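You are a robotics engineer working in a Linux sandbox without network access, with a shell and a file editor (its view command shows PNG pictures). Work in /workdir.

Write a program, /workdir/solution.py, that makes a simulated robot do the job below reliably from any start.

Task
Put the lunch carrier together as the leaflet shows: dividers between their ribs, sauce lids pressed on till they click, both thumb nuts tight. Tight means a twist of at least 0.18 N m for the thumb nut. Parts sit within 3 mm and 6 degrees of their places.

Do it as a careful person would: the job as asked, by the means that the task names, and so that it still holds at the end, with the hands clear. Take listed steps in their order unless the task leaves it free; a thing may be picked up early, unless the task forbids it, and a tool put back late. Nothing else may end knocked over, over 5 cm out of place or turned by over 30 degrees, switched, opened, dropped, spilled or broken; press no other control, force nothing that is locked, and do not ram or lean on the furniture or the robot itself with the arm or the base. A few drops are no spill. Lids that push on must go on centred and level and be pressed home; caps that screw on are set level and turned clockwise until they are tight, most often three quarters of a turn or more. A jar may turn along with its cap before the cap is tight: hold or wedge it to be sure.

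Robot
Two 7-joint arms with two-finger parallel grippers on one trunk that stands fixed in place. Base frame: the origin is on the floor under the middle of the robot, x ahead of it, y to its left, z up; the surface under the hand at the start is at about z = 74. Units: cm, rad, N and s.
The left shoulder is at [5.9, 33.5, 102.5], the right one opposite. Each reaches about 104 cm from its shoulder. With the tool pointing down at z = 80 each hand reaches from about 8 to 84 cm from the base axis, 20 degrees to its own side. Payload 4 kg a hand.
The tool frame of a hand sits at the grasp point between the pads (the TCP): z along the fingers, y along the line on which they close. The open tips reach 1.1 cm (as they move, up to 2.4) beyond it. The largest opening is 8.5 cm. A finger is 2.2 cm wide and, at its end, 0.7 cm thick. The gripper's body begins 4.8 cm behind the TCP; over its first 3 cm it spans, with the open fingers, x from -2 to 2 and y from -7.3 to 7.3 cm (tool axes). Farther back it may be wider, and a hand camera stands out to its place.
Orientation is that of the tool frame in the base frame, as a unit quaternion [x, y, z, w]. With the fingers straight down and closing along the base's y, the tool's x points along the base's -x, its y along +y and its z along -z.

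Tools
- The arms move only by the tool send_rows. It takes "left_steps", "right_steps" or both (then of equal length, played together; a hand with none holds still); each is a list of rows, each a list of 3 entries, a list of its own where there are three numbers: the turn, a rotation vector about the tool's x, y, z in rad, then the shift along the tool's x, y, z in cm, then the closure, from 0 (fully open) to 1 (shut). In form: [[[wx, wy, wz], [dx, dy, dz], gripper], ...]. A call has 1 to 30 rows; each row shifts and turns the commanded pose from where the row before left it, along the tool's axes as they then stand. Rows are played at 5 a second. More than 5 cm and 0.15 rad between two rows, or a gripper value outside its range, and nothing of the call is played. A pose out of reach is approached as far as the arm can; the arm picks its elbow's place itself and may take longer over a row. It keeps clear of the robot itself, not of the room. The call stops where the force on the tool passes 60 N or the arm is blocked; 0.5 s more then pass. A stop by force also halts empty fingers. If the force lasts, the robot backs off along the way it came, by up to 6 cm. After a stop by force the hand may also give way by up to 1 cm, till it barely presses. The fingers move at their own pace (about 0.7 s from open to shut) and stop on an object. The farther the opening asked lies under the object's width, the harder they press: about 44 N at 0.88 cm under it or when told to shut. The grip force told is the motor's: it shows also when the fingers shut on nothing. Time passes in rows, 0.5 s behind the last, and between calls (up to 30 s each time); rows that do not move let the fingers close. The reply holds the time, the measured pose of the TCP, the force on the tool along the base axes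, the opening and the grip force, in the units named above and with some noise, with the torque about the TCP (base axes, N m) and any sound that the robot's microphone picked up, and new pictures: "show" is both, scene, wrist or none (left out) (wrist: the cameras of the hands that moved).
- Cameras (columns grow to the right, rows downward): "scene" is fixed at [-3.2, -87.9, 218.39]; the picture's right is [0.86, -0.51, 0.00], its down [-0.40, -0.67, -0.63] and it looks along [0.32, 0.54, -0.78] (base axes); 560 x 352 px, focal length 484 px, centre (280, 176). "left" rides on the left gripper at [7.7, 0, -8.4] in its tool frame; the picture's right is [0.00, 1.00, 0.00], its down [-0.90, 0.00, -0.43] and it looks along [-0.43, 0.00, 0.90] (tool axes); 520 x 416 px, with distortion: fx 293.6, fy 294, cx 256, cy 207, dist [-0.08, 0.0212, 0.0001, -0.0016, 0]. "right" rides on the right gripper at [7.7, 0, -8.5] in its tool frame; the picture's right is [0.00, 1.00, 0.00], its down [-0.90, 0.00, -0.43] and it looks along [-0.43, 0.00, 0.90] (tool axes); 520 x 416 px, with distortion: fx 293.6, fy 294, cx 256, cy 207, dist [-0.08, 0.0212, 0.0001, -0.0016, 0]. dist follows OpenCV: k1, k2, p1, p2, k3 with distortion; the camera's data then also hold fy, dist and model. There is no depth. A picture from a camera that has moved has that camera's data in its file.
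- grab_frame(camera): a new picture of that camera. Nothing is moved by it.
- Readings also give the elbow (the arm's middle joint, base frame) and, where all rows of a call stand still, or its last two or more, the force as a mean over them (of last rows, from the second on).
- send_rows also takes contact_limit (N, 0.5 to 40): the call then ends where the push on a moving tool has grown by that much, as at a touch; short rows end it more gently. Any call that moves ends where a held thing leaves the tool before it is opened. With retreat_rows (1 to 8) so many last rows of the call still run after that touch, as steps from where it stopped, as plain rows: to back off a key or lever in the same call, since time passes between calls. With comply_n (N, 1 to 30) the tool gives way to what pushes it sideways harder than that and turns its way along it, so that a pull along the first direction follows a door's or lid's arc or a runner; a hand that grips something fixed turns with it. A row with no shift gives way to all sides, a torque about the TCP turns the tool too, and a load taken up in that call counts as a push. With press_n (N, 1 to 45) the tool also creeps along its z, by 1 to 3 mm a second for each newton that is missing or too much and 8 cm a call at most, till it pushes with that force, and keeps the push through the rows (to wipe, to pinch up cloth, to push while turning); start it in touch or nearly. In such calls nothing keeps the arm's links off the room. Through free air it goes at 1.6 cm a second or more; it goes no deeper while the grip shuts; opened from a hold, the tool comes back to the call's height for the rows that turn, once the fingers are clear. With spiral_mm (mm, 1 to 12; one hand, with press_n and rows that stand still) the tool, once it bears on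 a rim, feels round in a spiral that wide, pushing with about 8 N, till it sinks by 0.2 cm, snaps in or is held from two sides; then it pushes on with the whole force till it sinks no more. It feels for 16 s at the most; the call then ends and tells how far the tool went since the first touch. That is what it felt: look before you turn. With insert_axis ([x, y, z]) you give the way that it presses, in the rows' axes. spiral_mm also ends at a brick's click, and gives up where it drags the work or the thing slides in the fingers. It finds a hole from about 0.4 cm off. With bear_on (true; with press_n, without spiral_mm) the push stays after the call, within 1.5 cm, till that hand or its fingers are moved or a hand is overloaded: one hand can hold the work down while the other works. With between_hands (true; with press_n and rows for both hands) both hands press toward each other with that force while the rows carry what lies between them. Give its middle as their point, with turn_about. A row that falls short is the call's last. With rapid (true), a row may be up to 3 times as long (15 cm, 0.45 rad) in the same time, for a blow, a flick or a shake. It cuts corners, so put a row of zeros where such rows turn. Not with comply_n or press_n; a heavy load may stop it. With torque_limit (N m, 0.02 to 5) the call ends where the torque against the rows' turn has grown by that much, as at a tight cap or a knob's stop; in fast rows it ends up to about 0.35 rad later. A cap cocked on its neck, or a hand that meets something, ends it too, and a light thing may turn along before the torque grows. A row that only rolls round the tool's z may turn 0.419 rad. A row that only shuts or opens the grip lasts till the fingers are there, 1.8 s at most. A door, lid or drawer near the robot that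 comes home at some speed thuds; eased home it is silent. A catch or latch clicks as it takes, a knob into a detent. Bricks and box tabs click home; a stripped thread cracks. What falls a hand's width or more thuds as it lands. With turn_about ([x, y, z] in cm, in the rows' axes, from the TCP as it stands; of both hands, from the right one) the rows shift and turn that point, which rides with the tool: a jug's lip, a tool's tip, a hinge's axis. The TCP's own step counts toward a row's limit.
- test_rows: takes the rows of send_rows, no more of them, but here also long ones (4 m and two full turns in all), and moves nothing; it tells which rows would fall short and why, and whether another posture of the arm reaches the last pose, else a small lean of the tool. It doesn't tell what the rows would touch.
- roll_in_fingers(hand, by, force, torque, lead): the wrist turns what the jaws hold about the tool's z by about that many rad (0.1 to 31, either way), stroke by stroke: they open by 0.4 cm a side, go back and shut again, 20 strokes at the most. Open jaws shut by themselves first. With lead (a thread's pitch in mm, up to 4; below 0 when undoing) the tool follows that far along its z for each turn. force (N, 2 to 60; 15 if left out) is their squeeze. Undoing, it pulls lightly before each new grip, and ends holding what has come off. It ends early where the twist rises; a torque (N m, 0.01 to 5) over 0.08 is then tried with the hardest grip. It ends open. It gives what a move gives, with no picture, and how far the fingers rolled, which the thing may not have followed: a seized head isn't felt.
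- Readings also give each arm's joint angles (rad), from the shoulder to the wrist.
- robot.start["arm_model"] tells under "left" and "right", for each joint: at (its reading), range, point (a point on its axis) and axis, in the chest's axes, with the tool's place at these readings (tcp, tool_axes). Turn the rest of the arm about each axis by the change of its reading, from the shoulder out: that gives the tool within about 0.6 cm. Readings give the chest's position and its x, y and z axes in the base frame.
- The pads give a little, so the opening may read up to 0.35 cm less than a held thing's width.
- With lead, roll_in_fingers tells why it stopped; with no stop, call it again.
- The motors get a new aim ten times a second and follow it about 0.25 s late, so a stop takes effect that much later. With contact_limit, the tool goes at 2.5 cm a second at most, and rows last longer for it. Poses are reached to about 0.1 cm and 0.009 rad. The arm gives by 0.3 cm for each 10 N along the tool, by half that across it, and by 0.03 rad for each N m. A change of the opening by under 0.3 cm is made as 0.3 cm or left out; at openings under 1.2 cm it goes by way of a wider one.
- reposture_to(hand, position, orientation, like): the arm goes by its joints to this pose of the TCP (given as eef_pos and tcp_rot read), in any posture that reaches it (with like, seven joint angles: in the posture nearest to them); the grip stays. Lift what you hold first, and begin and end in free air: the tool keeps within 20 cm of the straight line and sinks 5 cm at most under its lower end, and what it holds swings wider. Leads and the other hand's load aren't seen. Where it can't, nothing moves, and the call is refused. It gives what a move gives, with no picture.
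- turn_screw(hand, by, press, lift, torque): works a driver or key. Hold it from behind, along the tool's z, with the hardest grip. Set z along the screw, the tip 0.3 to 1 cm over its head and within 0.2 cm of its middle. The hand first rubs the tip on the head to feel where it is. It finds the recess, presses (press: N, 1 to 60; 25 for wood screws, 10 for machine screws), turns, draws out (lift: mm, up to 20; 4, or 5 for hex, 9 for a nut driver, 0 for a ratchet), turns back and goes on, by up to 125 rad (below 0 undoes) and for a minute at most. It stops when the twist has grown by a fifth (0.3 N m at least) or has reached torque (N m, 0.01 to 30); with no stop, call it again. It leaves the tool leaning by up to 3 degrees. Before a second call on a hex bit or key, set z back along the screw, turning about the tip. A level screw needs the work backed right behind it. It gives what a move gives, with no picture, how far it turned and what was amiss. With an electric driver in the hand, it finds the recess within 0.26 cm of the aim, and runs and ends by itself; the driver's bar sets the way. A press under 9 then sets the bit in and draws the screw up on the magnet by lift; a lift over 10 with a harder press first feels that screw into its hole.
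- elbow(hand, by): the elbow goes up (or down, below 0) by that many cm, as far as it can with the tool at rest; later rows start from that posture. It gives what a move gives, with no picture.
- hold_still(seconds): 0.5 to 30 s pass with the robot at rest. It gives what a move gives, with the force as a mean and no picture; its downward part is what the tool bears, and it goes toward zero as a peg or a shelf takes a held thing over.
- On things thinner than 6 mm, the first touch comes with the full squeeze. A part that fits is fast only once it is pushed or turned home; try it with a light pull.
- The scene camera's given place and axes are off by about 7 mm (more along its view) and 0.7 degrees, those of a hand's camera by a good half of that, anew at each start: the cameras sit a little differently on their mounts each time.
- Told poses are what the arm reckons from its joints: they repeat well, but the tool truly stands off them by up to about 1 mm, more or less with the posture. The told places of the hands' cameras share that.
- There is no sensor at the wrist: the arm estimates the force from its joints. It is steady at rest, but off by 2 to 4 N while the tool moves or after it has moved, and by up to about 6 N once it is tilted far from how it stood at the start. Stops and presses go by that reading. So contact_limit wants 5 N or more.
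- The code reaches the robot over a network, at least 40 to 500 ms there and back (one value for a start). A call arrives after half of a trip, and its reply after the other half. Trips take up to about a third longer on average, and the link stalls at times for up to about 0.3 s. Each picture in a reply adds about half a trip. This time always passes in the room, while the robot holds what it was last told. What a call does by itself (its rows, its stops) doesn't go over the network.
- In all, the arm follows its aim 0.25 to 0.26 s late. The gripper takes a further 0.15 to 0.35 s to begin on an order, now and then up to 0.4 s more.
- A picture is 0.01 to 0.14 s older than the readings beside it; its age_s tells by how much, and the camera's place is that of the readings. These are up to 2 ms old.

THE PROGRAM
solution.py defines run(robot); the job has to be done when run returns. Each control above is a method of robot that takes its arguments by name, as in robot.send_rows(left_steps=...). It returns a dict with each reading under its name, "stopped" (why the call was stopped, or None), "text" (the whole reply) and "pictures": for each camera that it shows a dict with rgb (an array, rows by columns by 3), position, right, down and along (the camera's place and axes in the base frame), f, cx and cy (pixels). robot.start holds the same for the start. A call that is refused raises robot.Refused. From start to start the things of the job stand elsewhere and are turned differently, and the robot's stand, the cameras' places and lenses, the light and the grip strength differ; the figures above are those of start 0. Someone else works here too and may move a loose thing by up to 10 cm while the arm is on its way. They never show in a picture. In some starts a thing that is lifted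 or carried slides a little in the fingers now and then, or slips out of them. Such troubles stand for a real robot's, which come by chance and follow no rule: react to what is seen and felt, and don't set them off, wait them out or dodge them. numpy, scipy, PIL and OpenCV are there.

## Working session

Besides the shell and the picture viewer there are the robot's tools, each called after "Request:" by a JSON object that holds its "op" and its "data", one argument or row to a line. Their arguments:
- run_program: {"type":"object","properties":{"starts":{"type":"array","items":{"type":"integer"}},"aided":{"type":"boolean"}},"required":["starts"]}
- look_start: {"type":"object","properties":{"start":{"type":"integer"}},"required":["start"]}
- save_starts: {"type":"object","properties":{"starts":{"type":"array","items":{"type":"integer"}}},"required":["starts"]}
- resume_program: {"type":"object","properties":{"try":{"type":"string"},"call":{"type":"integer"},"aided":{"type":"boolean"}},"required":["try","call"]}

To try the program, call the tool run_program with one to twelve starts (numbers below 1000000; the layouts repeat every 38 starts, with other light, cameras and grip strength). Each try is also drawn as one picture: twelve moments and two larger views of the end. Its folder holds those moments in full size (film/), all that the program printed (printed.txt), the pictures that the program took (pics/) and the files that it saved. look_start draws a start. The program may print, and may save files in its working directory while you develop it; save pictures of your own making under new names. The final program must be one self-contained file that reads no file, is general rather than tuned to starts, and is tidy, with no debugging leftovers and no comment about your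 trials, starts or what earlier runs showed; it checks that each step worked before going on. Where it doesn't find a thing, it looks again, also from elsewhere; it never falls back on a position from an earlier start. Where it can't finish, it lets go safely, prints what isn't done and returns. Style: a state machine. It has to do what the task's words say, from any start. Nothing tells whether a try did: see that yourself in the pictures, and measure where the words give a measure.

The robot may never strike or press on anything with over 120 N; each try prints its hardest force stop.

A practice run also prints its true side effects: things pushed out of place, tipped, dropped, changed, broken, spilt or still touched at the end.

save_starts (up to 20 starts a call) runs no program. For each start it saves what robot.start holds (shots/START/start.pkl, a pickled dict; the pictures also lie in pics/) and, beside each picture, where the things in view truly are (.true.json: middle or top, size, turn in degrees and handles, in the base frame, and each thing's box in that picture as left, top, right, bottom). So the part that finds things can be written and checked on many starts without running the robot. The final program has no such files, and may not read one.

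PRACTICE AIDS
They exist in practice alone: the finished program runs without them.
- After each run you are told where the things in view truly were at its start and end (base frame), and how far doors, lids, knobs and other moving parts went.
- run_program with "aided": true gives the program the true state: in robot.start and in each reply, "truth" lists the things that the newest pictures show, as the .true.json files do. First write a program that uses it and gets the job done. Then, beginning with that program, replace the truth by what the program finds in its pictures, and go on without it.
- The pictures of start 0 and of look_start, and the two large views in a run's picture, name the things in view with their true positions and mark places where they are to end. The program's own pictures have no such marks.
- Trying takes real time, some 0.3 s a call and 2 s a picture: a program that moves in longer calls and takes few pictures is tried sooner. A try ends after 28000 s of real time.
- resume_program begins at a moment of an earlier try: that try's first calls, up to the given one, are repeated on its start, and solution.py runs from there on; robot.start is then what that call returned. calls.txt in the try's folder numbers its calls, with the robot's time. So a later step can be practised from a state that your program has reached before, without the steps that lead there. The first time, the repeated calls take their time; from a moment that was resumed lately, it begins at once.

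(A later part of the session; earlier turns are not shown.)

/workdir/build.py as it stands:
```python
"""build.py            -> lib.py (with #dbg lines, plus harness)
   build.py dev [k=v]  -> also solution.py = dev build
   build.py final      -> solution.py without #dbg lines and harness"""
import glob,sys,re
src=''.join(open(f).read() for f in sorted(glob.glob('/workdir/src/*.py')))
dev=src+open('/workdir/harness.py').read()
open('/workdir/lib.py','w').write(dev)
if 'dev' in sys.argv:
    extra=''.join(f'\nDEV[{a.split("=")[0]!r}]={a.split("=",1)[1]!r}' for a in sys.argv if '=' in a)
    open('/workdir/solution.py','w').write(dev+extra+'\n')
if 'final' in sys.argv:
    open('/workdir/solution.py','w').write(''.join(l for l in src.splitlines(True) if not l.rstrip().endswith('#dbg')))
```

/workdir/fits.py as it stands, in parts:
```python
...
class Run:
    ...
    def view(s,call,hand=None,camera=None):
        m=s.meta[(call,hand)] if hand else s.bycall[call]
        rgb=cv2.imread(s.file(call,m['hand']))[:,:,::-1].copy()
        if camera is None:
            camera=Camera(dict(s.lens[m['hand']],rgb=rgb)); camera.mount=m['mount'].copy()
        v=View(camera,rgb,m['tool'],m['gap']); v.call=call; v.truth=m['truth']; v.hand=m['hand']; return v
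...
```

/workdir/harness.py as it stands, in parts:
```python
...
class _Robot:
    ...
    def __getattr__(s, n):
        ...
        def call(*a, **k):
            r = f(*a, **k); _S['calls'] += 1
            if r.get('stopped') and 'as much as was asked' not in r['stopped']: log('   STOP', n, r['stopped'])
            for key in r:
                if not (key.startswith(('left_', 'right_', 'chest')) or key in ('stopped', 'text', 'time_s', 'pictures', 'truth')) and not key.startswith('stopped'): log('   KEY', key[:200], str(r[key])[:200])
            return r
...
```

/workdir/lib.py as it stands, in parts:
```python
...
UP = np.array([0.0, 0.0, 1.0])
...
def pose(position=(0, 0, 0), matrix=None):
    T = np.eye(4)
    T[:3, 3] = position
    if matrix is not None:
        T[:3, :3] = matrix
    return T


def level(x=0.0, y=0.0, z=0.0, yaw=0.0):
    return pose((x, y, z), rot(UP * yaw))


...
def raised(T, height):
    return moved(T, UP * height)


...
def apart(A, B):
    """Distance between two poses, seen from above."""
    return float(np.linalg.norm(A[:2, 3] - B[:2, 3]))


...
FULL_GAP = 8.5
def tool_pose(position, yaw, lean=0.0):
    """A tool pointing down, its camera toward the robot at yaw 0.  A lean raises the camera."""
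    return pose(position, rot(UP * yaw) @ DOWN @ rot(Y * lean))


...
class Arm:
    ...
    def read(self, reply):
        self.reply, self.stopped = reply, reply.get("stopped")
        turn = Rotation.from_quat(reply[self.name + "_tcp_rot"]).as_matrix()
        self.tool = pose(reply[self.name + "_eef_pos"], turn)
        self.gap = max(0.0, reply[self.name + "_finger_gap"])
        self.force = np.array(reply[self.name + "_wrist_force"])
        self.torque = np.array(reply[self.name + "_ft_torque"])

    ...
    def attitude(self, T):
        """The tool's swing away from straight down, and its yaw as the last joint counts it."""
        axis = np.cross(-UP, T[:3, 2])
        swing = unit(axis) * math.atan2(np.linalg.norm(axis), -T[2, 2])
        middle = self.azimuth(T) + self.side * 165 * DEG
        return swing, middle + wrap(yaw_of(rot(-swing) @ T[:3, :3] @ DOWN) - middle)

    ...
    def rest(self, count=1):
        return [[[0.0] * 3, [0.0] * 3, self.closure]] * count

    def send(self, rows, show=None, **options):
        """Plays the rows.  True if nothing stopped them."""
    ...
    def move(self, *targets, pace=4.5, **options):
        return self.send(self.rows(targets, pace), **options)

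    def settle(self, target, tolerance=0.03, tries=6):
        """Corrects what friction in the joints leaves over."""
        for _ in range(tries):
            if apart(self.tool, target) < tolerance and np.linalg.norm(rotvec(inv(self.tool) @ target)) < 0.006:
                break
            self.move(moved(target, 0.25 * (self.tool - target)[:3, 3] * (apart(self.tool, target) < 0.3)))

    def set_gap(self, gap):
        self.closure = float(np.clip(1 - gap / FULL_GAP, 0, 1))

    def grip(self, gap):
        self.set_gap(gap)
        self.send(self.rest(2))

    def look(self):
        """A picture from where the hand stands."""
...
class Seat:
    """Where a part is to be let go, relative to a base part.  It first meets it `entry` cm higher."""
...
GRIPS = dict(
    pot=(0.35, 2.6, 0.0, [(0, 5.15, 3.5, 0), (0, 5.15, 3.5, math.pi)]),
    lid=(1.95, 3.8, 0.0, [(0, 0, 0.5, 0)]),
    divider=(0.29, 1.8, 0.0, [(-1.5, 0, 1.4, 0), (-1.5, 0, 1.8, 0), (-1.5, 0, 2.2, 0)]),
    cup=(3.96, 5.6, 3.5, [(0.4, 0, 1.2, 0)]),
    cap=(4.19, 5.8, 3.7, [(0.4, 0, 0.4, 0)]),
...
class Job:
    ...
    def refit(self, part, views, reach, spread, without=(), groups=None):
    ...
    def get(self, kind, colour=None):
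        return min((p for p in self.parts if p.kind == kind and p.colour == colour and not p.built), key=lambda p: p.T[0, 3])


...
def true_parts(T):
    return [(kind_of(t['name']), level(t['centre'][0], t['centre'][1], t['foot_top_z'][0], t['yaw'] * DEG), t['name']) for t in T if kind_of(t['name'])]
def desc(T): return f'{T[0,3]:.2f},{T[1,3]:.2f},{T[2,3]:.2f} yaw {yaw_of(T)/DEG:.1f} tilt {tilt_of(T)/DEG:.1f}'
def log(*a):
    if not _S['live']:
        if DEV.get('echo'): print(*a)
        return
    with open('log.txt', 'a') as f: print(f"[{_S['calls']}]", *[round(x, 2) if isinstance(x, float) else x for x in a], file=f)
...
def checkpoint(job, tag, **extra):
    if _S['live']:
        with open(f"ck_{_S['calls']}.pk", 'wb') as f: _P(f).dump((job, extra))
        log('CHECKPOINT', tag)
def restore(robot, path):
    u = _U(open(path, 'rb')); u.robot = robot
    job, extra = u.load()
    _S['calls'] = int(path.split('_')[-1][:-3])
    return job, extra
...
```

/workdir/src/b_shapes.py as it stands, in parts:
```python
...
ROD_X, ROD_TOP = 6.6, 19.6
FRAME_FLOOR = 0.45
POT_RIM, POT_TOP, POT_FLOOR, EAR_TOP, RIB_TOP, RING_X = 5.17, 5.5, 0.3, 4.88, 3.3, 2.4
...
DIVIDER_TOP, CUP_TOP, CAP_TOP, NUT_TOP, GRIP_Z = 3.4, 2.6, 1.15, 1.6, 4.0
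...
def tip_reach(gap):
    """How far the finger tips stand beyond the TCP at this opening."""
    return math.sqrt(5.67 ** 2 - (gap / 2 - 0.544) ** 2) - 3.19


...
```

```bash
cd /workdir && cat runs/010_start14/log.txt | cut -c1-200 | tail -150
```

```text
[129]     sup 0.59 0.59
[129]   held white pot [0.02 0.04 0.01] [ 0.35  0.   -0.35] sup 0.59 88 [0.04 0.05 0.07] 0.43
[129] CHECKPOINT held white pot
[130]    KEY left joints allow a turn about the tool's z of [3.316, -4.014]
[131]    KEY left joints allow a turn about the tool's z of [3.316, -4.014]
[131]     sup 0.62 0.62
[131]   held white pot [ 0.    0.01 -0.04] [-0.17 -0.06  0.21] sup 0.62 88 [0.05 0.03 0.05] 0.43
[131]   refit frame 53.21,4.83,73.96 yaw -44.7 tilt 0.1 moved [ 0.04 -0.01  0.03] sup 0.39 112 [0.05 0.07 0.08]
[132]    KEY left joints allow a turn about the tool's z of [3.491, -3.84]
[133]    KEY left joints allow a turn about the tool's z of [3.491, -3.84]
[133]     sup 0.63 0.63
[133]   held white pot [-0.01  0.02 -0.01] [-0.11 -0.08 -0.1 ] sup 0.63 87 [0.05 0.03 0.06] 0.43
[133]   refit frame 53.18,4.84,73.96 yaw -44.7 tilt 0.1 moved [-0.03  0.01  0.  ] sup 0.46 179 [0.03 0.04 0.09]
[133]   settled [-0.01 -0.02  9.51] [-0.12  0.23 -0.12] [-1.4  1.5 -1.5]
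[134]    KEY left joints allow a turn about the tool's z of [3.665, -3.84]
[134]   entered [ 0.01 -0.01  7.61] [-0.9  0.8 -3. ]
[135]    KEY left joints allow a turn about the tool's z of [3.665, -3.84]
[135]   seated [ 0.04 -0.06 -0.02] [-0.2  0.9 -0.3]
[136]    KEY left joints allow a turn about the tool's z of [3.665, -3.84]
[137]    KEY left joints allow a turn about the tool's z of [3.665, -3.84]
[138]    KEY left joints allow a turn about the tool's z of [3.665, -3.84]
[138]   refit white pot 53.22,4.77,80.22 yaw 135.3 tilt 0.1 moved [-0.    0.01 -0.02] sup 0.64 140 [0.05 0.04 0.04]
[138]   rel 0.07,0.00,-0.03 yaw 179.9 tilt 0.1
[138] CHECKPOINT white
[138] == divider right 224.9
[138]   plan 1.34 -1.50,0.00,3.87 yaw 0.0 tilt 0.0
[139]    KEY left joints allow a turn about the tool's z of [1.745, -5.411]
[140]    KEY right joints allow a turn about the tool's z of [4.887, -2.094]
[141]    KEY right joints allow a turn about the tool's z of [4.887, -2.094]
[142]    KEY right joints allow a turn about the tool's z of [5.061, -2.269]
[143]    KEY right joints allow a turn about the tool's z of [5.061, -2.269]
[143]   refit divider 62.45,-26.36,74.77 yaw -91.5 tilt 0.2 moved [-0.01  0.01  0.02] sup 0.73 137 [0.03 0.06 0.09]
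[144]    KEY right joints allow a turn about the tool's z of [5.061, -2.269]
[145]    KEY right joints allow a turn about the tool's z of [5.061, -2.269]
[145]   at grasp [ 0.07 -0.07  0.03] None
[146]    KEY right joints allow a turn about the tool's z of [5.061, -2.269]
[146]   gap 0.29 [-0.7  1.2  0.6] 27.1
[147]    KEY right joints allow a turn about the tool's z of [5.061, -2.269]
[148]    KEY right joints allow a turn about the tool's z of [5.061, -2.269]
[148]     sup 0.65 0.53
[148]   held divider [-0.01 -0.01 -0.  ] [-0.34  0.04 -0.22] sup 0.65 26 [0.09 0.14 0.19] 0.29
[148] CHECKPOINT held divider
[149]    KEY right joints allow a turn about the tool's z of [5.585, -2.094]
[150]    KEY right joints allow a turn about the tool's z of [5.585, -2.094]
[150]     sup 0.65 0.58
[150]   held divider [ 0.03  0.   -0.01] [0.09 0.04 0.04] sup 0.65 26 [0.11 0.12 0.19] 0.29
[150]   refit white pot 53.29,4.75,80.30 yaw 135.2 tilt 0.3 moved [ 0.08 -0.02  0.08] sup 0.73 179 [0.02 0.02 0.02]
[151]    KEY right joints allow a turn about the tool's z of [5.061, -1.92]
[152]    KEY right joints allow a turn about the tool's z of [5.061, -1.92]
[152]     sup 0.0 0.0
[152]   held divider [-0.  0. -0.] [-0. -0.  0.] sup 0.0 0 [0.2 0.2 0.2] 0.29
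[152]   refit white pot 53.31,4.76,80.28 yaw 135.2 tilt 0.4 moved [ 0.01  0.   -0.01] sup 0.66 292 [0.02 0.01 0.02]
[153]    KEY right joints allow a turn about the tool's z of [5.061, -1.92]
[154]    KEY right joints allow a turn about the tool's z of [5.236, -1.92]
[155]    KEY right joints allow a turn about the tool's z of [5.236, -1.92]
[156]    KEY right joints allow a turn about the tool's z of [5.061, -1.92]
[157]    KEY right joints allow a turn about the tool's z of [5.236, -1.92]
[158]    KEY right joints allow a turn about the tool's z of [5.061, -1.92]
[158]   settled [-0.14  0.06  3.31] [-0.5   0.11  0.26] [-1.7  0.2  0.5]
[159]    KEY right joints allow a turn about the tool's z of [5.236, -1.92]
[159]   entered [ 0.08 -0.07  1.91] [-2.3  0.3  0.2]
[160]    KEY right joints allow a turn about the tool's z of [5.236, -1.92]
[160]   seated [0.06 0.01 0.04] [-1.7  0.   1.7]
[161]    KEY right joints allow a turn about the tool's z of [5.236, -1.92]
[162]    KEY right joints allow a turn about the tool's z of [5.061, -1.92]
[163]    KEY right joints allow a turn about the tool's z of [5.061, -1.92]
[164]    KEY right joints allow a turn about the tool's z of [5.061, -1.92]
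[164]   refit divider 53.34,4.77,80.63 yaw 135.6 tilt 0.0 moved [0.05 0.02 0.05] sup 0.77 32 [0.25 0.25 0.36]
[164]   rel -0.02,-0.05,0.05 yaw 0.4 tilt 0.0
[164] CHECKPOINT div
[164] == lid right 305.8
[164]   plan 0.86 0.00,0.00,2.96 yaw 30.0 tilt 0.0
[165]    KEY right joints allow a turn about the tool's z of [5.061, -1.222]
[166]    KEY right joints allow a turn about the tool's z of [5.061, -1.222]
[167]    KEY right joints allow a turn about the tool's z of [5.236, -1.396]
[168]    KEY right joints allow a turn about the tool's z of [5.236, -1.396]
[168]   refit lid 72.96,-26.64,74.80 yaw -91.0 tilt 0.2 moved [-0.02 -0.02  0.03] sup 0.76 272 [0.01 0.02 0.04]
[169]    KEY right joints allow a turn about the tool's z of [5.236, -1.396]
[170]    KEY right joints allow a turn about the tool's z of [5.411, -1.396]
[170]   at grasp [ 0.01 -0.02  0.03] None
[171]    KEY right joints allow a turn about the tool's z of [5.411, -1.396]
[171]   gap 1.96 [-1.2  0.3  0.7] 31.5
[172]    KEY right joints allow a turn about the tool's z of [5.236, -1.396]
[173]    KEY right joints allow a turn about the tool's z of [5.236, -1.396]
[173]     sup 0.67 0.67
[173]   held lid [ 0.02  0.   -0.  ] [0.03 0.28 0.  ] sup 0.67 73 [0.02 0.03 0.03] 1.96
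[173] CHECKPOINT held lid
[174]    KEY right joints allow a turn about the tool's z of [5.585, -1.92]
[175]    KEY right joints allow a turn about the tool's z of [5.585, -1.92]
[175]     sup 0.68 0.68
[175]   held lid [ 0.01 -0.   -0.  ] [-0.06  0.12  0.  ] sup 0.68 74 [0.02 0.02 0.03] 1.96
[175]   refit white pot 53.30,4.78,80.33 yaw 135.4 tilt 0.3 moved [-0.    0.02  0.05] sup 0.6 161 [0.03 0.02 0.03]
[176]    KEY right joints allow a turn about the tool's z of [5.061, -1.92]
[177]    KEY right joints allow a turn about the tool's z of [5.061, -1.92]
[177]     sup 0.61 0.61
[177]   held lid [ 0. -0. -0.] [-0.05 -0.12  0.  ] sup 0.61 73 [0.02 0.02 0.03] 1.96
[177]   refit white pot 53.30,4.78,80.33 yaw 135.3 tilt 0.3 moved [-0.01 -0.    0.  ] sup 0.5 255 [0.02 0.02 0.02]
[178]    KEY right joints allow a turn about the tool's z of [5.061, -1.92]
[178]   settled [ 0.03 -0.01  1.8 ] [-0.01  0.11 -0.32] [ 0.5  0.2 -0.3]
[179]    KEY right joints allow a turn about the tool's z of [5.236, -1.92]
[179]   entered [-0.08 -0.02  0.42] [-0.4 -0.1  1.4]
[180]    KEY right joints allow a turn about the tool's z of [5.236, -1.92]
[180]   seated [ 0.05  0.07 -0.12] [-1.8  0.3  1.6]
[181]    KEY right joints allow a turn about the tool's z of [5.236, -1.92]
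[182]    KEY right joints allow a turn about the tool's z of [5.061, -1.745]
[183]    KEY right joints allow a turn about the tool's z of [5.061, -1.745]
[184]    KEY right joints allow a turn about the tool's z of [5.061, -1.745]
[184]   refit lid 53.34,4.86,84.36 yaw -74.7 tilt 0.2 moved [ 0.01  0.02 -0.01] sup 0.73 135 [0.02 0.02 0.05]
[184]   rel 0.01,-0.11,-0.12 yaw 149.9 tilt 0.2
[184] CHECKPOINT lid
[184] == red pot left 267.4
[184]   plan 1.02 -0.00,-5.15,5.97 yaw 180.0 tilt 0.0
[185]    KEY right joints allow a turn about the tool's z of [5.585, -0.698]
[186]    KEY left joints allow a turn about the tool's z of [2.618, -4.363]
[187]    KEY left joints allow a turn about the tool's z of [2.618, -4.363]
[188]    KEY left joints allow a turn about the tool's z of [2.618, -4.363]
[189]    KEY left joints allow a turn about the tool's z of [2.443, -4.189]
[190]    KEY left joints allow a turn about the tool's z of [2.443, -4.189]
[190]   refit red pot 72.42,44.90,74.76 yaw -47.8 tilt 0.1 moved [-0.04  0.01  0.05] sup 0.67 406 [0.02 0.03 0.03]
[191]    KEY left joints allow a turn about the tool's z of [2.618, -4.363]
[192]    KEY left joints allow a turn about the tool's z of [2.618, -4.363]
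[192]   at grasp [-0.02 -0.03 -0.  ] None
[193]    KEY left joints allow a turn about the tool's z of [2.618, -4.363]
[193]   gap 0.43 [-1.6  1.2 -0.8] 29.8
[194]    KEY left joints allow a turn about the tool's z of [2.618, -4.363]
[195]    KEY left joints allow a turn about the tool's z of [2.618, -4.363]
[195]     sup 0.59 0.58
[195]   held red pot [ 0.05  0.05 -0.02] [0.15 0.14 0.23] sup 0.59 86 [0.05 0.04 0.06] 0.43
[195] CHECKPOINT held red pot
[196]    STOP send_rows stopped in row 6 (left hand): the held thing left the tool; the commanded pose is now the measured one
[196]    KEY left joints allow a turn about the tool's z of [2.443, -4.189]
[196] Traceback (most recent call last):
  File "solution.py", line 1123, in run
    g = dict(globals()); exec(open('/workdir/exp/' + DEV['script'] + '.py').read(), g); g['main'](robot)
                                                                                        ~~~~~~~~~^^^^^^^
  File "<string>", line 15, in main
  File "solution.py", line 1023, in mount
    held, goal, seat = self.align(arm, part, held, seats)
                       ~~~~~~~~~~^^^^^^^^^^^^^^^^^^^^^^^^
  File "solution.py", line 987, in align
    self.travel(arm, self.sight(arm, part, held, base, hover, None), part, held)
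    ~~~~~~~~~~~^^^^^^^^^^^^^^^^^^^^^^^^^^^^^^^^^^^^^^^^^^^^^^^^^^^^^^^^^^^^^^^^^
  File "solution.py", line 833, in travel
    self.route(arm, target, part, held)
    ~~~~~~~~~~^^^^^^^^^^^^^^^^^^^^^^^^^
  File "solution.py", line 849, in route
    raise Setback(f"{arm.name} arm stopped on its way: {arm.stopped}")
<run_path>.Setback: left arm stopped on its way: stopped in row 6 (left hand): the held thing left the tool; the commanded pose is now the measured one

[196] END real 545.22 cpu 16.78
```

```bash
cd /workdir && python - <<'E'
import re
s=open('harness.py').read()
s=s.replace("key.startswith(('left_', 'right_', 'chest'))","key.startswith(('left', 'right', 'chest', 'stops so far'))")
open('harness.py','w').write(s)
E
cat runs/010_start10/printed.txt | head -30; ls runs/010_start10/pics | head -50; cat fits.py; cat runs/010_start10/calls.txt | sed -n 30,42p | cut -c1-250
```

```text
Traceback (most recent call last):
  File "solution.py", line 1123, in run
    g = dict(globals()); exec(open('/workdir/exp/' + DEV['script'] + '.py').read(), g); g['main'](robot)
                                                                                        ~~~~~~~~~^^^^^^^
  File "<string>", line 18, in main
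  File "solution.py", line 1028, in mount
    raise Setback("no entry")
<run_path>.Setback: no entry

000_left.json
000_left.png
000_right.json
000_right.png
000_scene.json
000_scene.png
002_left.json
002_left.png
005_left.json
005_left.png
008_left.json
008_left.png
010_left.json
010_left.png
013_left.json
013_left.png
019_right.json
019_right.png
021_right.json
021_right.png
024_right.json
024_right.png
027_right.json
027_right.png
030_right.json
030_right.png
036_left.json
036_left.png
038_left.json
038_left.png
046_left.json
046_left.png
054_left.json
054_left.png
057_left.json
057_left.png
059_left.json
059_left.png
066_left.json
066_left.png
068_left.json
068_left.png
071_left.json
071_left.png
084_left.json
084_left.png
088_right.json
088_right.png
090_right.json
090_right.png
from dbg import *
import sys,glob,os,json
def rd(f):
    out=[]
    with open(f,'rb') as h:
        while True:
            try: out.append(pickle.load(h))
            except EOFError: return out
class Run:
    def __init__(s,d):
        s.d=d=glob.glob(f'/workdir/runs/{d}*')[0]; s.meta={}
        for m in rd(d+'/views.pk'): s.meta[(m['call'],m['hand'])]=m
        s.bycall={k[0]:m for k,m in s.meta.items()}
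        s.fits=rd(d+'/fits.pk') if os.path.exists(d+'/fits.pk') else []
        s.files={}
        s.lens={h:json.load(open(f'/workdir/shots/0/pics/000_{h}.json')) for h in HANDS}
    def file(s,call,hand):
        m=s.meta[(call,hand)]
        if not s.files:
            for f in glob.glob(s.d+'/pics/*.json'):
                if 'scene' in f or 'true' in f: continue
                s.files[f[:-5]+'.png']=np.array(json.load(open(f))['position'])
        f=f'{s.d}/pics/{call:03d}_{hand}.png'
        want=(m['tool']@MOUNT)[:3,3]
        if f in s.files and np.linalg.norm(s.files[f]-want)<.4: return f
        c=[f for f in s.files if hand in f and np.linalg.norm(s.files[f]-want)<.3]
        return min(c,key=lambda f:abs(int(os.path.basename(f).split('_')[0])-call))
    def view(s,call,hand=None,camera=None):
        m=s.meta[(call,hand)] if hand else s.bycall[call]
        rgb=cv2.imread(s.file(call,m['hand']))[:,:,::-1].copy()
        if camera is None:
            camera=Camera(dict(s.lens[m['hand']],rgb=rgb)); camera.mount=m['mount'].copy()
        v=View(camera,rgb,m['tool'],m['gap']); v.call=call; v.truth=m['truth']; v.hand=m['hand']; return v
    def unpack(s,f):
        vs=[]
        for c,load in f['views']:
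            v=s.view(c); v.load=[(SHAPES[k],P) for k,P in load]; vs.append(v)
        return vs,SHAPES[f['kind']],f['T'],[(SHAPES[k],P) for k,P in f['others']]
if __name__=='__main__':
    r=Run(sys.argv[1]); ims=[];lab=[]; crop=int(os.environ.get('CROP',0))
    for a in sys.argv[2:]:
        call,_,kind=a.partition(':'); fs=[f for f in r.fits if f['call']==int(call) and kind in f['kind']]
        if not fs or kind=='raw':
            im=cv2.resize(r.view(int(call)).rgb[:,:,::-1],None,fx=1.5,fy=1.5,interpolation=cv2.INTER_CUBIC); ims.append(im); lab.append(a); continue
        for f in fs:
            vs,sh,T,o=r.unpack(f)
            for v in (vs if os.environ.get('ALL') else vs[-1:]):
                im=draw(v,[(sh,T)],3,crop or None,o); ims.append(im if crop else cv2.resize(im,None,fx=.5,fy=.5,interpolation=cv2.INTER_AREA)); lab.append(f"{v.call} {f['kind']}")
    montage(ims,'/workdir/v/m.png',int(os.environ.get('COLS',2)),1,lab)
30 76.8 s send_rows
31 79.4 s send_rows
32 81.2 s send_rows
33 82.1 s send_rows
34 83.1 s send_rows
35 87.2 s send_rows
36 88.5 s send_rows
37 90.1 s send_rows
38 92.3 s send_rows
39 94.2 s send_rows
40 95.2 s send_rows
41 100.6 s send_rows
42 101.6 s send_rows
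```

View /workdir/runs/010_start10/film.png

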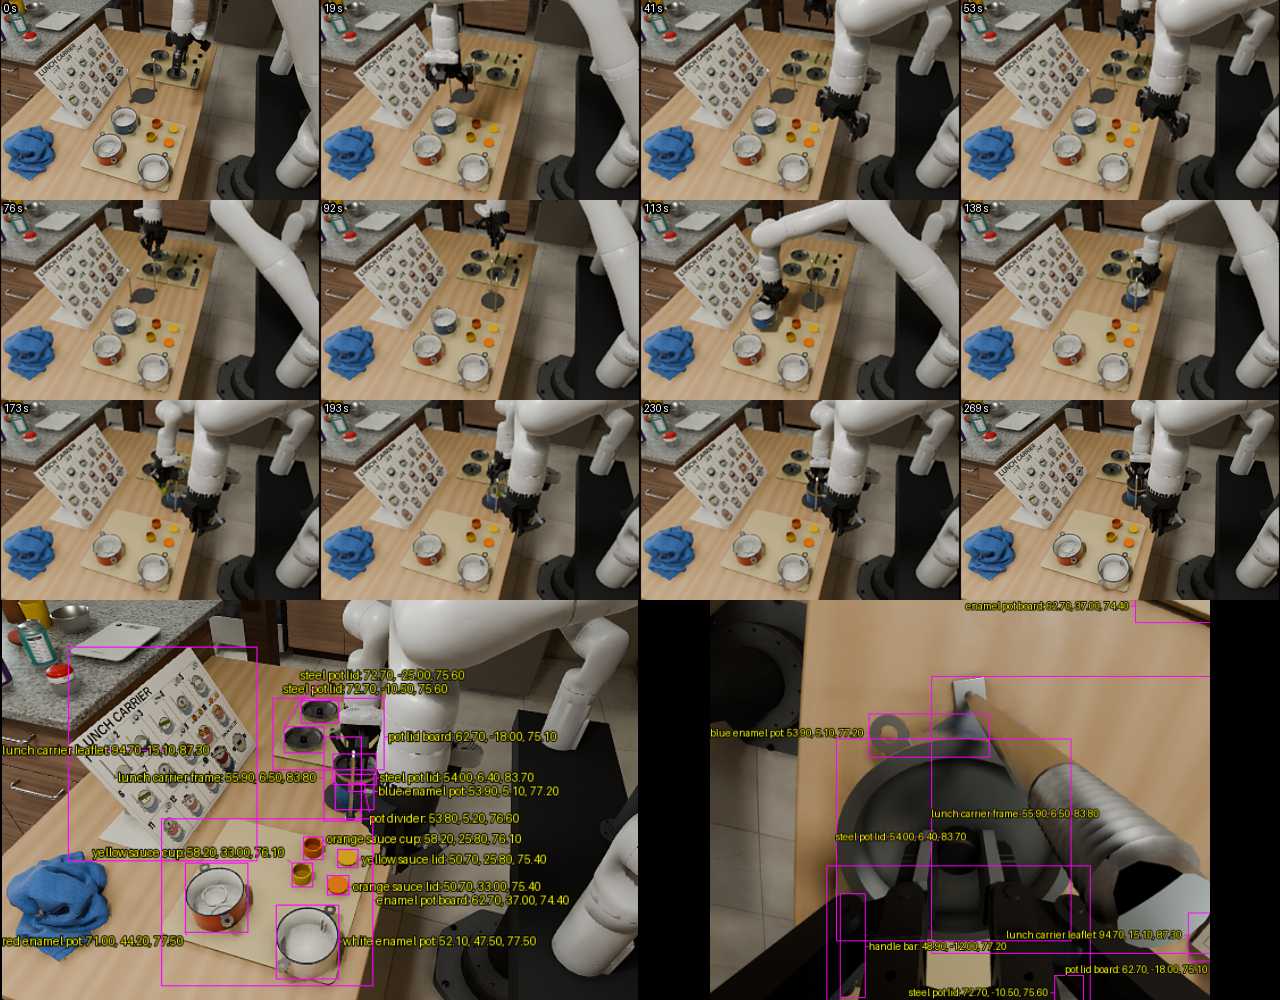

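```bash
cd /workdir && export OMP_NUM_THREADS=1 && python build.py && python fits.py 010_start10 34 40 51:frame 53:frame && python - <<'E'
from fits import *
r=Run('010_start10')
for c in (28,34,40,43,51,53,64):
    v=r.view(c)
    print(c,[(n,desc(T)) for k,T,n in true_parts(v.truth) if k=='frame'], desc(v.tool))
E
```

```text
28 [('lunch carrier frame', '70.30,9.10,74.00 yaw -127.0 tilt 0.0')] 66.35,3.78,97.46 yaw -37.5 tilt 179.7
34 [('lunch carrier frame', '70.20,8.90,74.40 yaw -128.0 tilt 0.0')] 66.27,3.88,94.26 yaw -37.4 tilt 179.5
40 [('lunch carrier frame', '55.80,8.10,74.00 yaw -66.0 tilt 0.0')] 57.73,1.20,100.79 yaw 44.8 tilt 178.8Traceback (most recent call last):
  File "<stdin>", line 4, in <module>
  File "/workdir/fits.py", line 29, in view
    m=s.meta[(call,hand)] if hand else s.bycall[call]
                                       ~~~~~~~~^^^^^^
KeyError: 43
```

View /workdir/v/m.png

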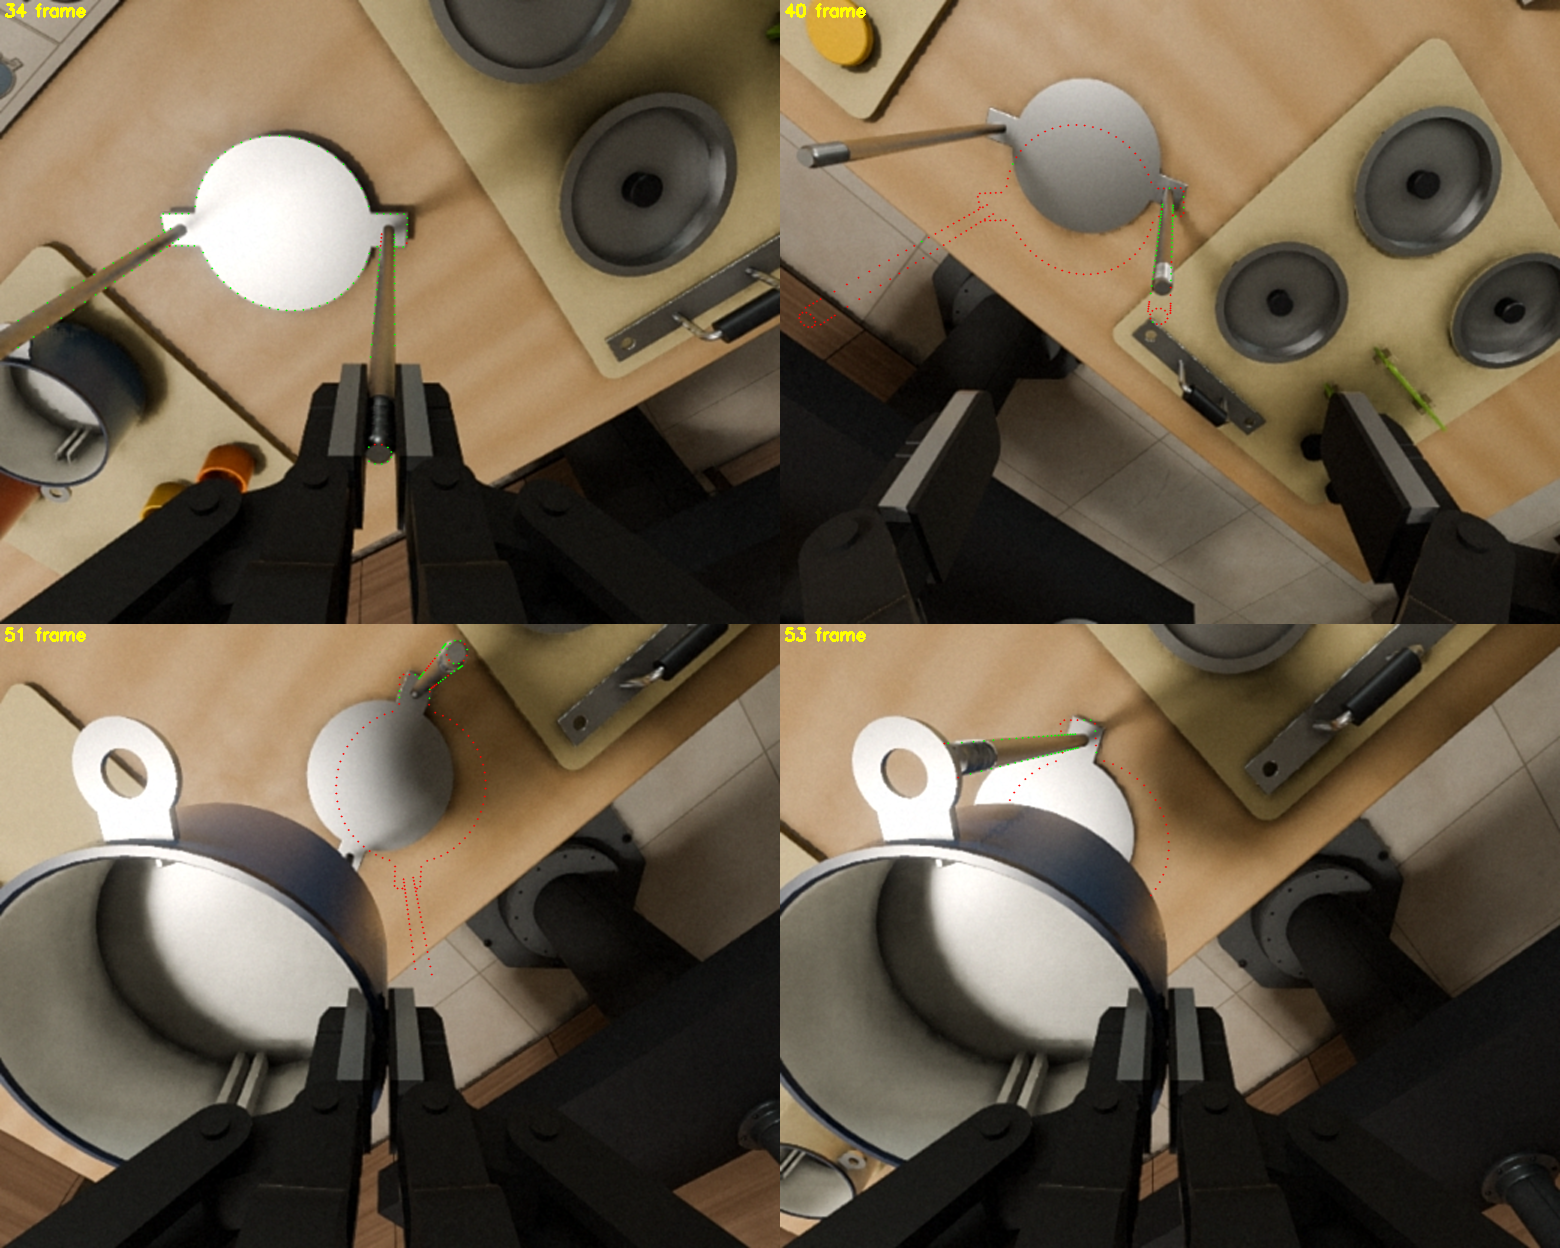

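```bash
cd /workdir && grep -v KEY runs/010_start0/log.txt | cut -c1-200 | grep -E "==|held|STOP|seated|rel |entered" | tail -50; tail -3 runs/010_start0/calls.txt; grep -v KEY runs/010_start14/log.txt | cut -c1-200 | grep -E "==|held|STOP" | head -40; grep -h KEY runs/010_start*/log.txt | grep -v "joints allow" | cut -c1-150 | sort | uniq -c | head
```

```text
[24] == shift frame left 30.6
[34]   held frame [ 0.09 -0.4   0.14] [1.6  0.01 0.2 ] sup 0.77 169 [0.02 0.03 0.07] 0.8
[36]   seated [-0.03 -0.05  0.05] [ 1.6  0.1 -5. ]
[40] == blue pot left 95.6
[49]   held blue pot [ 0.04  0.05 -0.03] [ 0.21 -0.   -0.27] sup 0.65 111 [0.05 0.04 0.06] 0.46
[49] CHECKPOINT held blue pot
[51]   held blue pot [-0.02 -0.01  0.02] [-0.08 -0.23 -0.06] sup 0.64 111 [0.04 0.03 0.04] 0.46
[53]   held blue pot [-0.01  0.    0.  ] [-0.04 -0.11 -0.05] sup 0.68 111 [0.04 0.03 0.04] 0.46
[55]   entered [ 0.01  0.02 13.47] [-0.1 -0.8 -2.4]
[56]   seated [-0.12  0.11  0.03] [-0.1 -2.8  0.3]
[59]   rel -0.14,0.02,0.06 yaw -0.2 tilt 0.2
[59] == divider right 63.5
[70]   held divider [ 0.01  0.02 -0.  ] [-0.29 -0.04  0.16] sup 0.61 31 [0.08 0.14 0.19] 0.27
[70] CHECKPOINT held divider
[72]   held divider [ 0.01 -0.02 -0.02] [0.19 0.12 0.18] sup 0.65 31 [0.1  0.11 0.19] 0.27
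[74]   held divider [-0.02 -0.01  0.01] [ 0.26 -0.03 -0.21] sup 0.72 29 [0.1  0.11 0.19] 0.27
[80]   entered [0.06 0.02 0.53] [-2.2  1.6  0.3]
[81]   seated [-0.08  0.09 -0.03] [-1.4  0.6  1. ]
[85]   rel 0.02,0.01,0.04 yaw 0.6 tilt 0.0
[85] == lid right 186.2
[95]   held lid [ 0.05  0.   -0.01] [ 0.15  0.61 -0.  ] sup 0.67 74 [0.02 0.02 0.03] 2.01
[95] CHECKPOINT held lid
[97]   held lid [-0.    0.    0.01] [ 0.02 -0.1  -0.  ] sup 0.65 74 [0.02 0.03 0.03] 2.01
[99]   held lid [ 0. -0. -0.] [-0.07  0.02  0.  ] sup 0.65 74 [0.02 0.03 0.03] 2.01
[106]   entered [-0.01  0.05  0.34] [-1.6  0.9 -0.4]
[107]   seated [ 0.02  0.07 -0.08] [-2.2  0.1  4.1]
[111]   rel -0.00,0.03,-0.07 yaw -74.8 tilt 0.0
[111] == white pot left 145.1
[124]   held white pot [-0.03  0.06 -0.05] [ 0.23  0.09 -0.71] sup 0.66 111 [0.04 0.03 0.04] 0.46
[124] CHECKPOINT held white pot
[126]   held white pot [-0.01 -0.    0.02] [-0.12 -0.14  0.01] sup 0.6 111 [0.05 0.03 0.05] 0.46
[128]   held white pot [-0.01  0.01 -0.  ] [-0.05 -0.11 -0.09] sup 0.7 110 [0.04 0.03 0.05] 0.46
[133]   entered [ 0.04 -0.    7.77] [-0.4 -0.8 -0.8]
[134]   seated [ 0.04 -0.08  0.07] [-0.1 -2.9  1.1]
[137]   rel 0.05,-0.01,0.09 yaw -179.9 tilt 0.3
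[137] == divider right 235.5
[149]   held divider [-0.01  0.01 -0.  ] [-0.5  -0.01 -0.1 ] sup 0.57 30 [0.08 0.18 0.2 ] 0.27
[149] CHECKPOINT held divider
[150]    STOP send_rows stopped in row 13 (right hand): the held thing left the tool; the commanded pose is now the measured one
    held, goal, seat = self.align(arm, part, held, seats)
    self.travel(arm, self.sight(arm, part, held, base, hover, None), part, held)
    self.route(arm, target, part, held)
<run_path>.Setback: right arm stopped on its way: stopped in row 13 (right hand): the held thing left the tool; the commanded pose is now the measured one
148 308.0 s send_rows
149 309.0 s send_rows
150 312.7 s send_rows
[24] == shift frame left 28.9
[33]   held frame [0.04 0.39 0.17] [-1.41  0.08  0.06] sup 0.72 163 [0.02 0.03 0.07] 0.79
[39] == blue pot left 87.5
[53]   held blue pot [ 0.02  0.06 -0.04] [ 0.38  0.07 -0.16] sup 0.56 86 [0.06 0.04 0.07] 0.43
[53] CHECKPOINT held blue pot
[55]   held blue pot [-0.01 -0.02  0.  ] [ 0.07 -0.17 -0.03] sup 0.67 87 [0.04 0.03 0.05] 0.43
[57]   held blue pot [-0.01  0.01 -0.  ] [-0.04 -0.11 -0.06] sup 0.66 87 [0.04 0.03 0.05] 0.43
[67] == divider right 59.4
[77]   held divider [ 0.01 -0.01  0.01] [-0.19 -0.13  0.46] sup 0.67 28 [0.08 0.14 0.19] 0.29
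[77] CHECKPOINT held divider
[79]   held divider [-0.01  0.   -0.  ] [ 0.13  0.   -0.17] sup 0.72 24 [0.12 0.12 0.19] 0.29
[81]   held divider [-0.01  0.    0.01] [-0.01 -0.06  0.01] sup 0.74 22 [0.12 0.12 0.19] 0.29
[93] == lid right 181.6
[102]   held lid [ 0.03 -0.    0.01] [0.14 0.43 0.  ] sup 0.67 75 [0.02 0.02 0.03] 2.0
[102] CHECKPOINT held lid
[104]   held lid [-0.  0.  0.] [-0.07 -0.18 -0.  ] sup 0.64 75 [0.01 0.03 0.03] 2.0
[106]   held lid [ 0. -0. -0.] [-0.03  0.01  0.  ] sup 0.64 74 [0.01 0.03 0.03] 2.0
[118] == white pot left 140.8
[129]   held white pot [0.02 0.04 0.01] [ 0.35  0.   -0.35] sup 0.59 88 [0.04 0.05 0.07] 0.43
[129] CHECKPOINT held white pot
[131]   held white pot [ 0.    0.01 -0.04] [-0.17 -0.06  0.21] sup 0.62 88 [0.05 0.03 0.05] 0.43
[133]   held white pot [-0.01  0.02 -0.01] [-0.11 -0.08 -0.1 ] sup 0.63 87 [0.05 0.03 0.06] 0.43
[138] == divider right 224.9
[148]   held divider [-0.01 -0.01 -0.  ] [-0.34  0.04 -0.22] sup 0.65 26 [0.09 0.14 0.19] 0.29
[148] CHECKPOINT held divider
[150]   held divider [ 0.03  0.   -0.01] [0.09 0.04 0.04] sup 0.65 26 [0.11 0.12 0.19] 0.29
[152]   held divider [-0.  0. -0.] [-0. -0.  0.] sup 0.0 0 [0.2 0.2 0.2] 0.29
[164] == lid right 305.8
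[173]   held lid [ 0.02  0.   -0.  ] [0.03 0.28 0.  ] sup 0.67 73 [0.02 0.03 0.03] 1.96
[173] CHECKPOINT held lid
[175]   held lid [ 0.01 -0.   -0.  ] [-0.06  0.12  0.  ] sup 0.68 74 [0.02 0.02 0.03] 1.96
[177]   held lid [ 0. -0. -0.] [-0.05 -0.12  0.  ] sup 0.61 73 [0.02 0.02 0.03] 1.96
[184] == red pot left 267.4
[195]   held red pot [ 0.05  0.05 -0.02] [0.15 0.14 0.23] sup 0.59 86 [0.05 0.04 0.06] 0.43
[195] CHECKPOINT held red pot
[196]    STOP send_rows stopped in row 6 (left hand): the held thing left the tool; the commanded pose is now the measured one
    held, goal, seat = self.align(arm, part, held, seats)
    self.travel(arm, self.sight(arm, part, held, base, hover, None), part, held)
    self.route(arm, target, part, held)
<run_path>.Setback: left arm stopped on its way: stopped in row 6 (left hand): the held thing left the tool; the commanded pose is now the measured one
      1 [105]    KEY stops so far 1
      1 [106]    KEY stops so far 1
      1 [107]    KEY stops so far 1
      1 [108]    KEY stops so far 1
      1 [109]    KEY stops so far 1
      1 [110]    KEY stops so far 1
      1 [111]    KEY stops so far 1
      1 [112]    KEY stops so far 1
      1 [113]    KEY stops so far 1
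      1 [114]    KEY stops so far 1
```

```bash
cd /workdir
cat > exp/b.py <<'E'
def retruth(job,arm,part):
    arm.grip(FULL_GAP); job.robot.hold_still(seconds=1.5); arm.move(raised(arm.tool,3)); arm.look()
    c=[T for k,T,n in true_parts(arm.reply['truth']) if k==part.kind and (not part.colour or n.startswith(part.colour)) and all(apart(T,p.T)>1 for p in job.parts if p.kind==k and p is not part)]
    log('retruth',[desc(T) for T in c]); part.T=c[0]
def mount(job,part,seats,arm):
    for k in range(3):
        try: return job.mount(part,seats,arm)
        except Setback as e:
            log('SETBACK',e)
            if 'left the tool' not in str(e): raise
            retruth(job,arm,part)
def main(robot):
    job,_=restore(robot,'/workdir/runs/010_start14/ck_184.pk')
    L,R=job.arms['left'],job.arms['right']
    for a in (L,R): a.read(robot.start)
    frame=[p for p in job.parts if p.kind=='frame'][0]
    z=FRAME_FLOOR+2*5.8
    pot=mount(job,job.get('pot','red'),[Seat(frame,level(z=z),ROD_TOP-z-EAR_TOP+0.2)],L); checkpoint(job,'red')
    GRIPS['cup']=(3.96, 5.6, 3.5, [(0.4, 0, 1.2, 0),(0.4,0,1.5,0),(0.4,0,1.8,0),(0.8,0,1.5,0),(0.8,0,1.8,0)])
    cups={}
    for colour,x in (('yellow',-RING_X),('orange',RING_X)):
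        cups[colour]=mount(job,job.get('cup',colour),[Seat(pot,level(x,0,POT_FLOOR),0.5)],L); checkpoint(job,'cup')
    for colour in cups:
        mount(job,job.get('cap',colour),[Seat(cups[colour],level(z=CUP_TOP-.5),0.6)],L); checkpoint(job,'cap')
        cap=[p for p in job.parts if p.kind=='cap' and p.colour==colour][0]
        T=pose(cap.T[:3,3]+UP*(CAP_TOP+tip_reach(0)),L.tool[:3,:3])
        T=tool_pose(T[:3,3],L.attitude(T)[1])
        L.set_gap(0); L.move(raised(T,3)); L.settle(raised(T,0.6),0.05)
        log('before',desc(L.tool),L.force)
        L.move(raised(T,-1),pace=0.4,contact_limit=6); log('touch',(L.tool-T)[:3,3],L.force)
        for n in (12,20,30):
            L.send(L.rest(8),press_n=n); log('press',n,(L.tool-T)[:3,3],L.force); log(L.reply['text'])
        L.move(raised(T,6)); L.grip(FULL_GAP); job.refit(cap,[L.look()],0.4,(0.5,0.5,0.03,0.1)); checkpoint(job,'pressed')
    lid=mount(job,job.get('lid'),[Seat(pot,level(z=POT_TOP-1.35),1.4)],R); checkpoint(job,'lid3')
    z=FRAME_FLOOR+3*5.8
    bar=mount(job,job.get('bar'),[Seat(frame,level(z=z),ROD_TOP-z+0.1)],R); checkpoint(job,'bar')
E
python build.py dev script=b
```

```text
(no output)
```

Request:
{"op": "resume_program", "data": {
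  "try": "010_start14",
  "call": 184,
  "aided": true
}}

```text
start 14: the program ran to its end; ended at 435 s after 48 calls; force stops 0; side effects: none; picture: runs/011_start14/film.png
truly, at the start (base frame, cm): lunch carrier frame middle [69.8, 6.0, 83.8], turned 18.0 degrees; blue enamel pot middle [71.7, 30.2, 77.5], turned -48.0 degrees; steel pot lid middle [73.3, -12.1, 75.6], turned -91.0 degrees; pot divider middle [62.4, -26.3, 76.5], turned -91.0 degrees; white enamel pot middle [52.7, 48.5, 77.5], turned 59.0 degrees; steel pot lid middle [72.9, -26.5, 75.6], turned -91.0 degrees; pot divider middle [56.9, -26.2, 76.5], turned -91.0 degrees; red enamel pot middle [72.4, 44.9, 77.5], turned -48.0 degrees; steel pot lid middle [59.5, -11.7, 75.6], turned -91.0 degrees; yellow sauce cup middle [57.0, 33.4, 76.1], turned -91.0 degrees; orange sauce cup middle [58.8, 27.1, 76.1], turned -93.0 degrees; handle bar middle [49.4, -13.0, 77.2], turned -91.0 degrees; yellow sauce lid middle [50.5, 26.1, 75.4], turned -148.0 degrees; thumb nut middle [50.0, -25.5, 75.6], turned 179.0 degrees; orange sauce lid middle [51.6, 34.7, 75.4], turned 177.0 degrees; thumb nut middle [49.8, -31.3, 75.6], turned 179.0 degrees
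truly, at the end (base frame, cm): lunch carrier frame middle [53.1, 4.8, 83.8], turned -45.0 degrees; blue enamel pot middle [53.2, 4.9, 77.2], turned -45.0 degrees; steel pot lid middle [73.3, -12.1, 75.6], turned -91.0 degrees; white enamel pot middle [53.2, 4.8, 83.0], turned 135.0 degrees; steel pot lid middle [53.3, 4.9, 85.2], turned -75.0 degrees; red enamel pot middle [53.2, 4.9, 88.7], turned -45.0 degrees; steel pot lid middle [53.3, 4.9, 79.4], turned -120.0 degrees; yellow sauce cup middle [57.1, 39.6, 76.1], turned -87.0 degrees; orange sauce cup middle [58.8, 27.1, 76.1], turned -93.0 degrees; handle bar middle [49.4, -13.0, 77.2], turned -91.0 degrees; yellow sauce lid middle [50.5, 26.1, 75.4], turned -148.0 degrees; thumb nut middle [50.0, -25.5, 75.6], turned 179.0 degrees; orange sauce lid middle [51.6, 34.7, 75.4], turned 177.0 degrees; thumb nut middle [49.8, -31.3, 75.6], turned 179.0 degrees; enamel pot board middle [63.8, 38.1, 74.4], turned -93.0 degrees
y').read(), g); g['main'](robot)
                                                                                        ~~~~~~~~~^^^^^^^
  File "<string>", line 22, in main
  File "<string>", line 7, in mount
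  File "solution.py", line 1023, in mount
    held, goal, seat = self.align(arm, part, held, seats)
                       ~~~~~~~~~~^^^^^^^^^^^^^^^^^^^^^^^^
  File "solution.py", line 984, in align
    _, _, turn, seat = self.best_end(arm, self.obstacles(part), part.kind, seats, inv(held), width + 0.4, arm.tool)
    ^^^^^^^^^^^^^^^^
TypeError: cannot unpack non-iterable NoneType object
```

```bash
cd /workdir && cat runs/011_start14/log.txt | cut -c1-200 | head -60; python fits.py 011_start14 $(grep -E "refit yellow cup|held yellow cup " runs/011_start14/log.txt | sed 's/\].*//;s/\[//' | uniq | tr '\n' ' ')
```

```text
[184] == red pot left 340.4
[184]   plan 1.02 -0.00,-5.15,5.97 yaw 180.0 tilt 0.0
[190]   refit red pot 72.43,44.91,74.78 yaw -47.8 tilt 0.1 moved [-0.03  0.03  0.07] sup 0.65 404 [0.02 0.03 0.03]
[194]   at grasp [-0.01 -0.01 -0.02] None
[195]   gap 0.43 [ 0.3  1.  -0.3] 28.9
[197]     sup 0.58 0.57
[197]   held red pot [0.   0.04 0.03] [-0.    0.15 -0.17] sup 0.58 87 [0.05 0.04 0.06] 0.43
[197] CHECKPOINT held red pot
[198]    STOP send_rows stopped in row 6 (left hand): the held thing left the tool; the commanded pose is now the measured one
[198] SETBACK left arm stopped on its way: stopped in row 6 (left hand): the held thing left the tool; the commanded pose is now the measured one
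[202] retruth ['66.50,39.00,74.80 yaw -47.0 tilt 0.0']
[202] == red pot left 372.5
[202]   plan 0.68 -0.00,-5.15,5.97 yaw 180.0 tilt 0.0
[206]   refit red pot 66.48,39.05,74.74 yaw -47.3 tilt 0.2 moved [-0.02  0.05 -0.06] sup 0.66 407 [0.02 0.03 0.03]
[208]   at grasp [-0.01 -0.01  0.05] None
[209]   gap 0.43 [-0.4  1.  -1. ] 29.5
[211]     sup 0.55 0.55
[211]   held red pot [ 0.04  0.06 -0.04] [0.05 0.16 0.15] sup 0.55 86 [0.05 0.04 0.06] 0.43
[211] CHECKPOINT held red pot
[213]     sup 0.65 0.65
[213]   held red pot [-0.01 -0.02  0.02] [ 0.05 -0.19 -0.05] sup 0.65 88 [0.04 0.03 0.05] 0.43
[213]   refit frame 53.20,4.88,73.96 yaw -44.6 tilt 0.2 moved [0.03 0.04 0.  ] sup 0.46 85 [0.05 0.07 0.08]
[215]     sup 0.64 0.64
[215]   held red pot [ 0.02  0.03 -0.  ] [-0.15  0.17 -0.01] sup 0.64 88 [0.04 0.03 0.05] 0.43
[215]   refit frame 53.19,4.84,73.95 yaw -44.6 tilt 0.1 moved [-0.01 -0.05 -0.01] sup 0.49 140 [0.04 0.04 0.08]
[216]   settled [-0.01  0.01  3.29] [ 0.03 -0.25 -0.07] [-0.6  1.4 -2.7]
[217]   entered [ 0.03 -0.02  1.79] [-0.2  0.3 -1.7]
[218]   seated [ 0.01  0.02 -0.02] [-2.1  0.9  3.9]
[221]   refit red pot 53.25,4.90,85.96 yaw -44.7 tilt 0.4 moved [ 0.07  0.07 -0.01] sup 0.64 139 [0.05 0.04 0.04]
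[221]   rel -0.00,0.12,-0.04 yaw -0.1 tilt 0.4
[221] CHECKPOINT red
[221] == yellow cup left 405.6
[221]   plan 4.68 -0.20,-0.35,4.10 yaw -120.0 tilt 0.0
[226]   refit yellow cup 56.31,34.24,74.68 yaw -90.9 tilt 1.4 moved [-0.61  0.84  0.02] sup 0.05 178 [0.12 0.13 0.22]
[229]   at grasp [ 0.17 -0.09  0.28] None
[230]   gap 3.47 [-1.   1.3 -1. ] 0.0
[232]     sup 0.1 0.09
[232]   held yellow cup [ 0.02 -0.01  0.01] [0.09 0.07 0.  ] sup 0.1 74 [0.09 0.08 0.12] 3.53
[232] CHECKPOINT held yellow cup
[232] Traceback (most recent call last):
  File "solution.py", line 1123, in run
    g = dict(globals()); exec(open('/workdir/exp/' + DEV['script'] + '.py').read(), g); g['main'](robot)
                                                                                        ~~~~~~~~~^^^^^^^
  File "<string>", line 22, in main
  File "<string>", line 7, in mount
  File "solution.py", line 1023, in mount
    held, goal, seat = self.align(arm, part, held, seats)
                       ~~~~~~~~~~^^^^^^^^^^^^^^^^^^^^^^^^
  File "solution.py", line 984, in align
    _, _, turn, seat = self.best_end(arm, self.obstacles(part), part.kind, seats, inv(held), width + 0.4, arm.tool)
    ^^^^^^^^^^^^^^^^
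TypeError: cannot unpack non-iterable NoneType object

[232] END real 137.15 cpu 15.67
```

```bash
cd /workdir && python - <<'E'
s=open('exp/b.py').read()
s=s.replace("runs/010_start14/ck_184.pk","runs/011_start14/ck_221.pk")
s=s.replace("""    z=FRAME_FLOOR+2*5.8
    pot=mount(job,job.get('pot','red'),[Seat(frame,level(z=z),ROD_TOP-z-EAR_TOP+0.2)],L); checkpoint(job,'red')
""","""    pot=[p for p in job.parts if p.kind=='pot' and p.colour=='red'][0]
    job.get('cup','yellow').T=level(57.1,39.6,74.8)
""")
open('exp/b.py','w').write(s)
E
python build.py dev script=b
```

```text
(no output)
```

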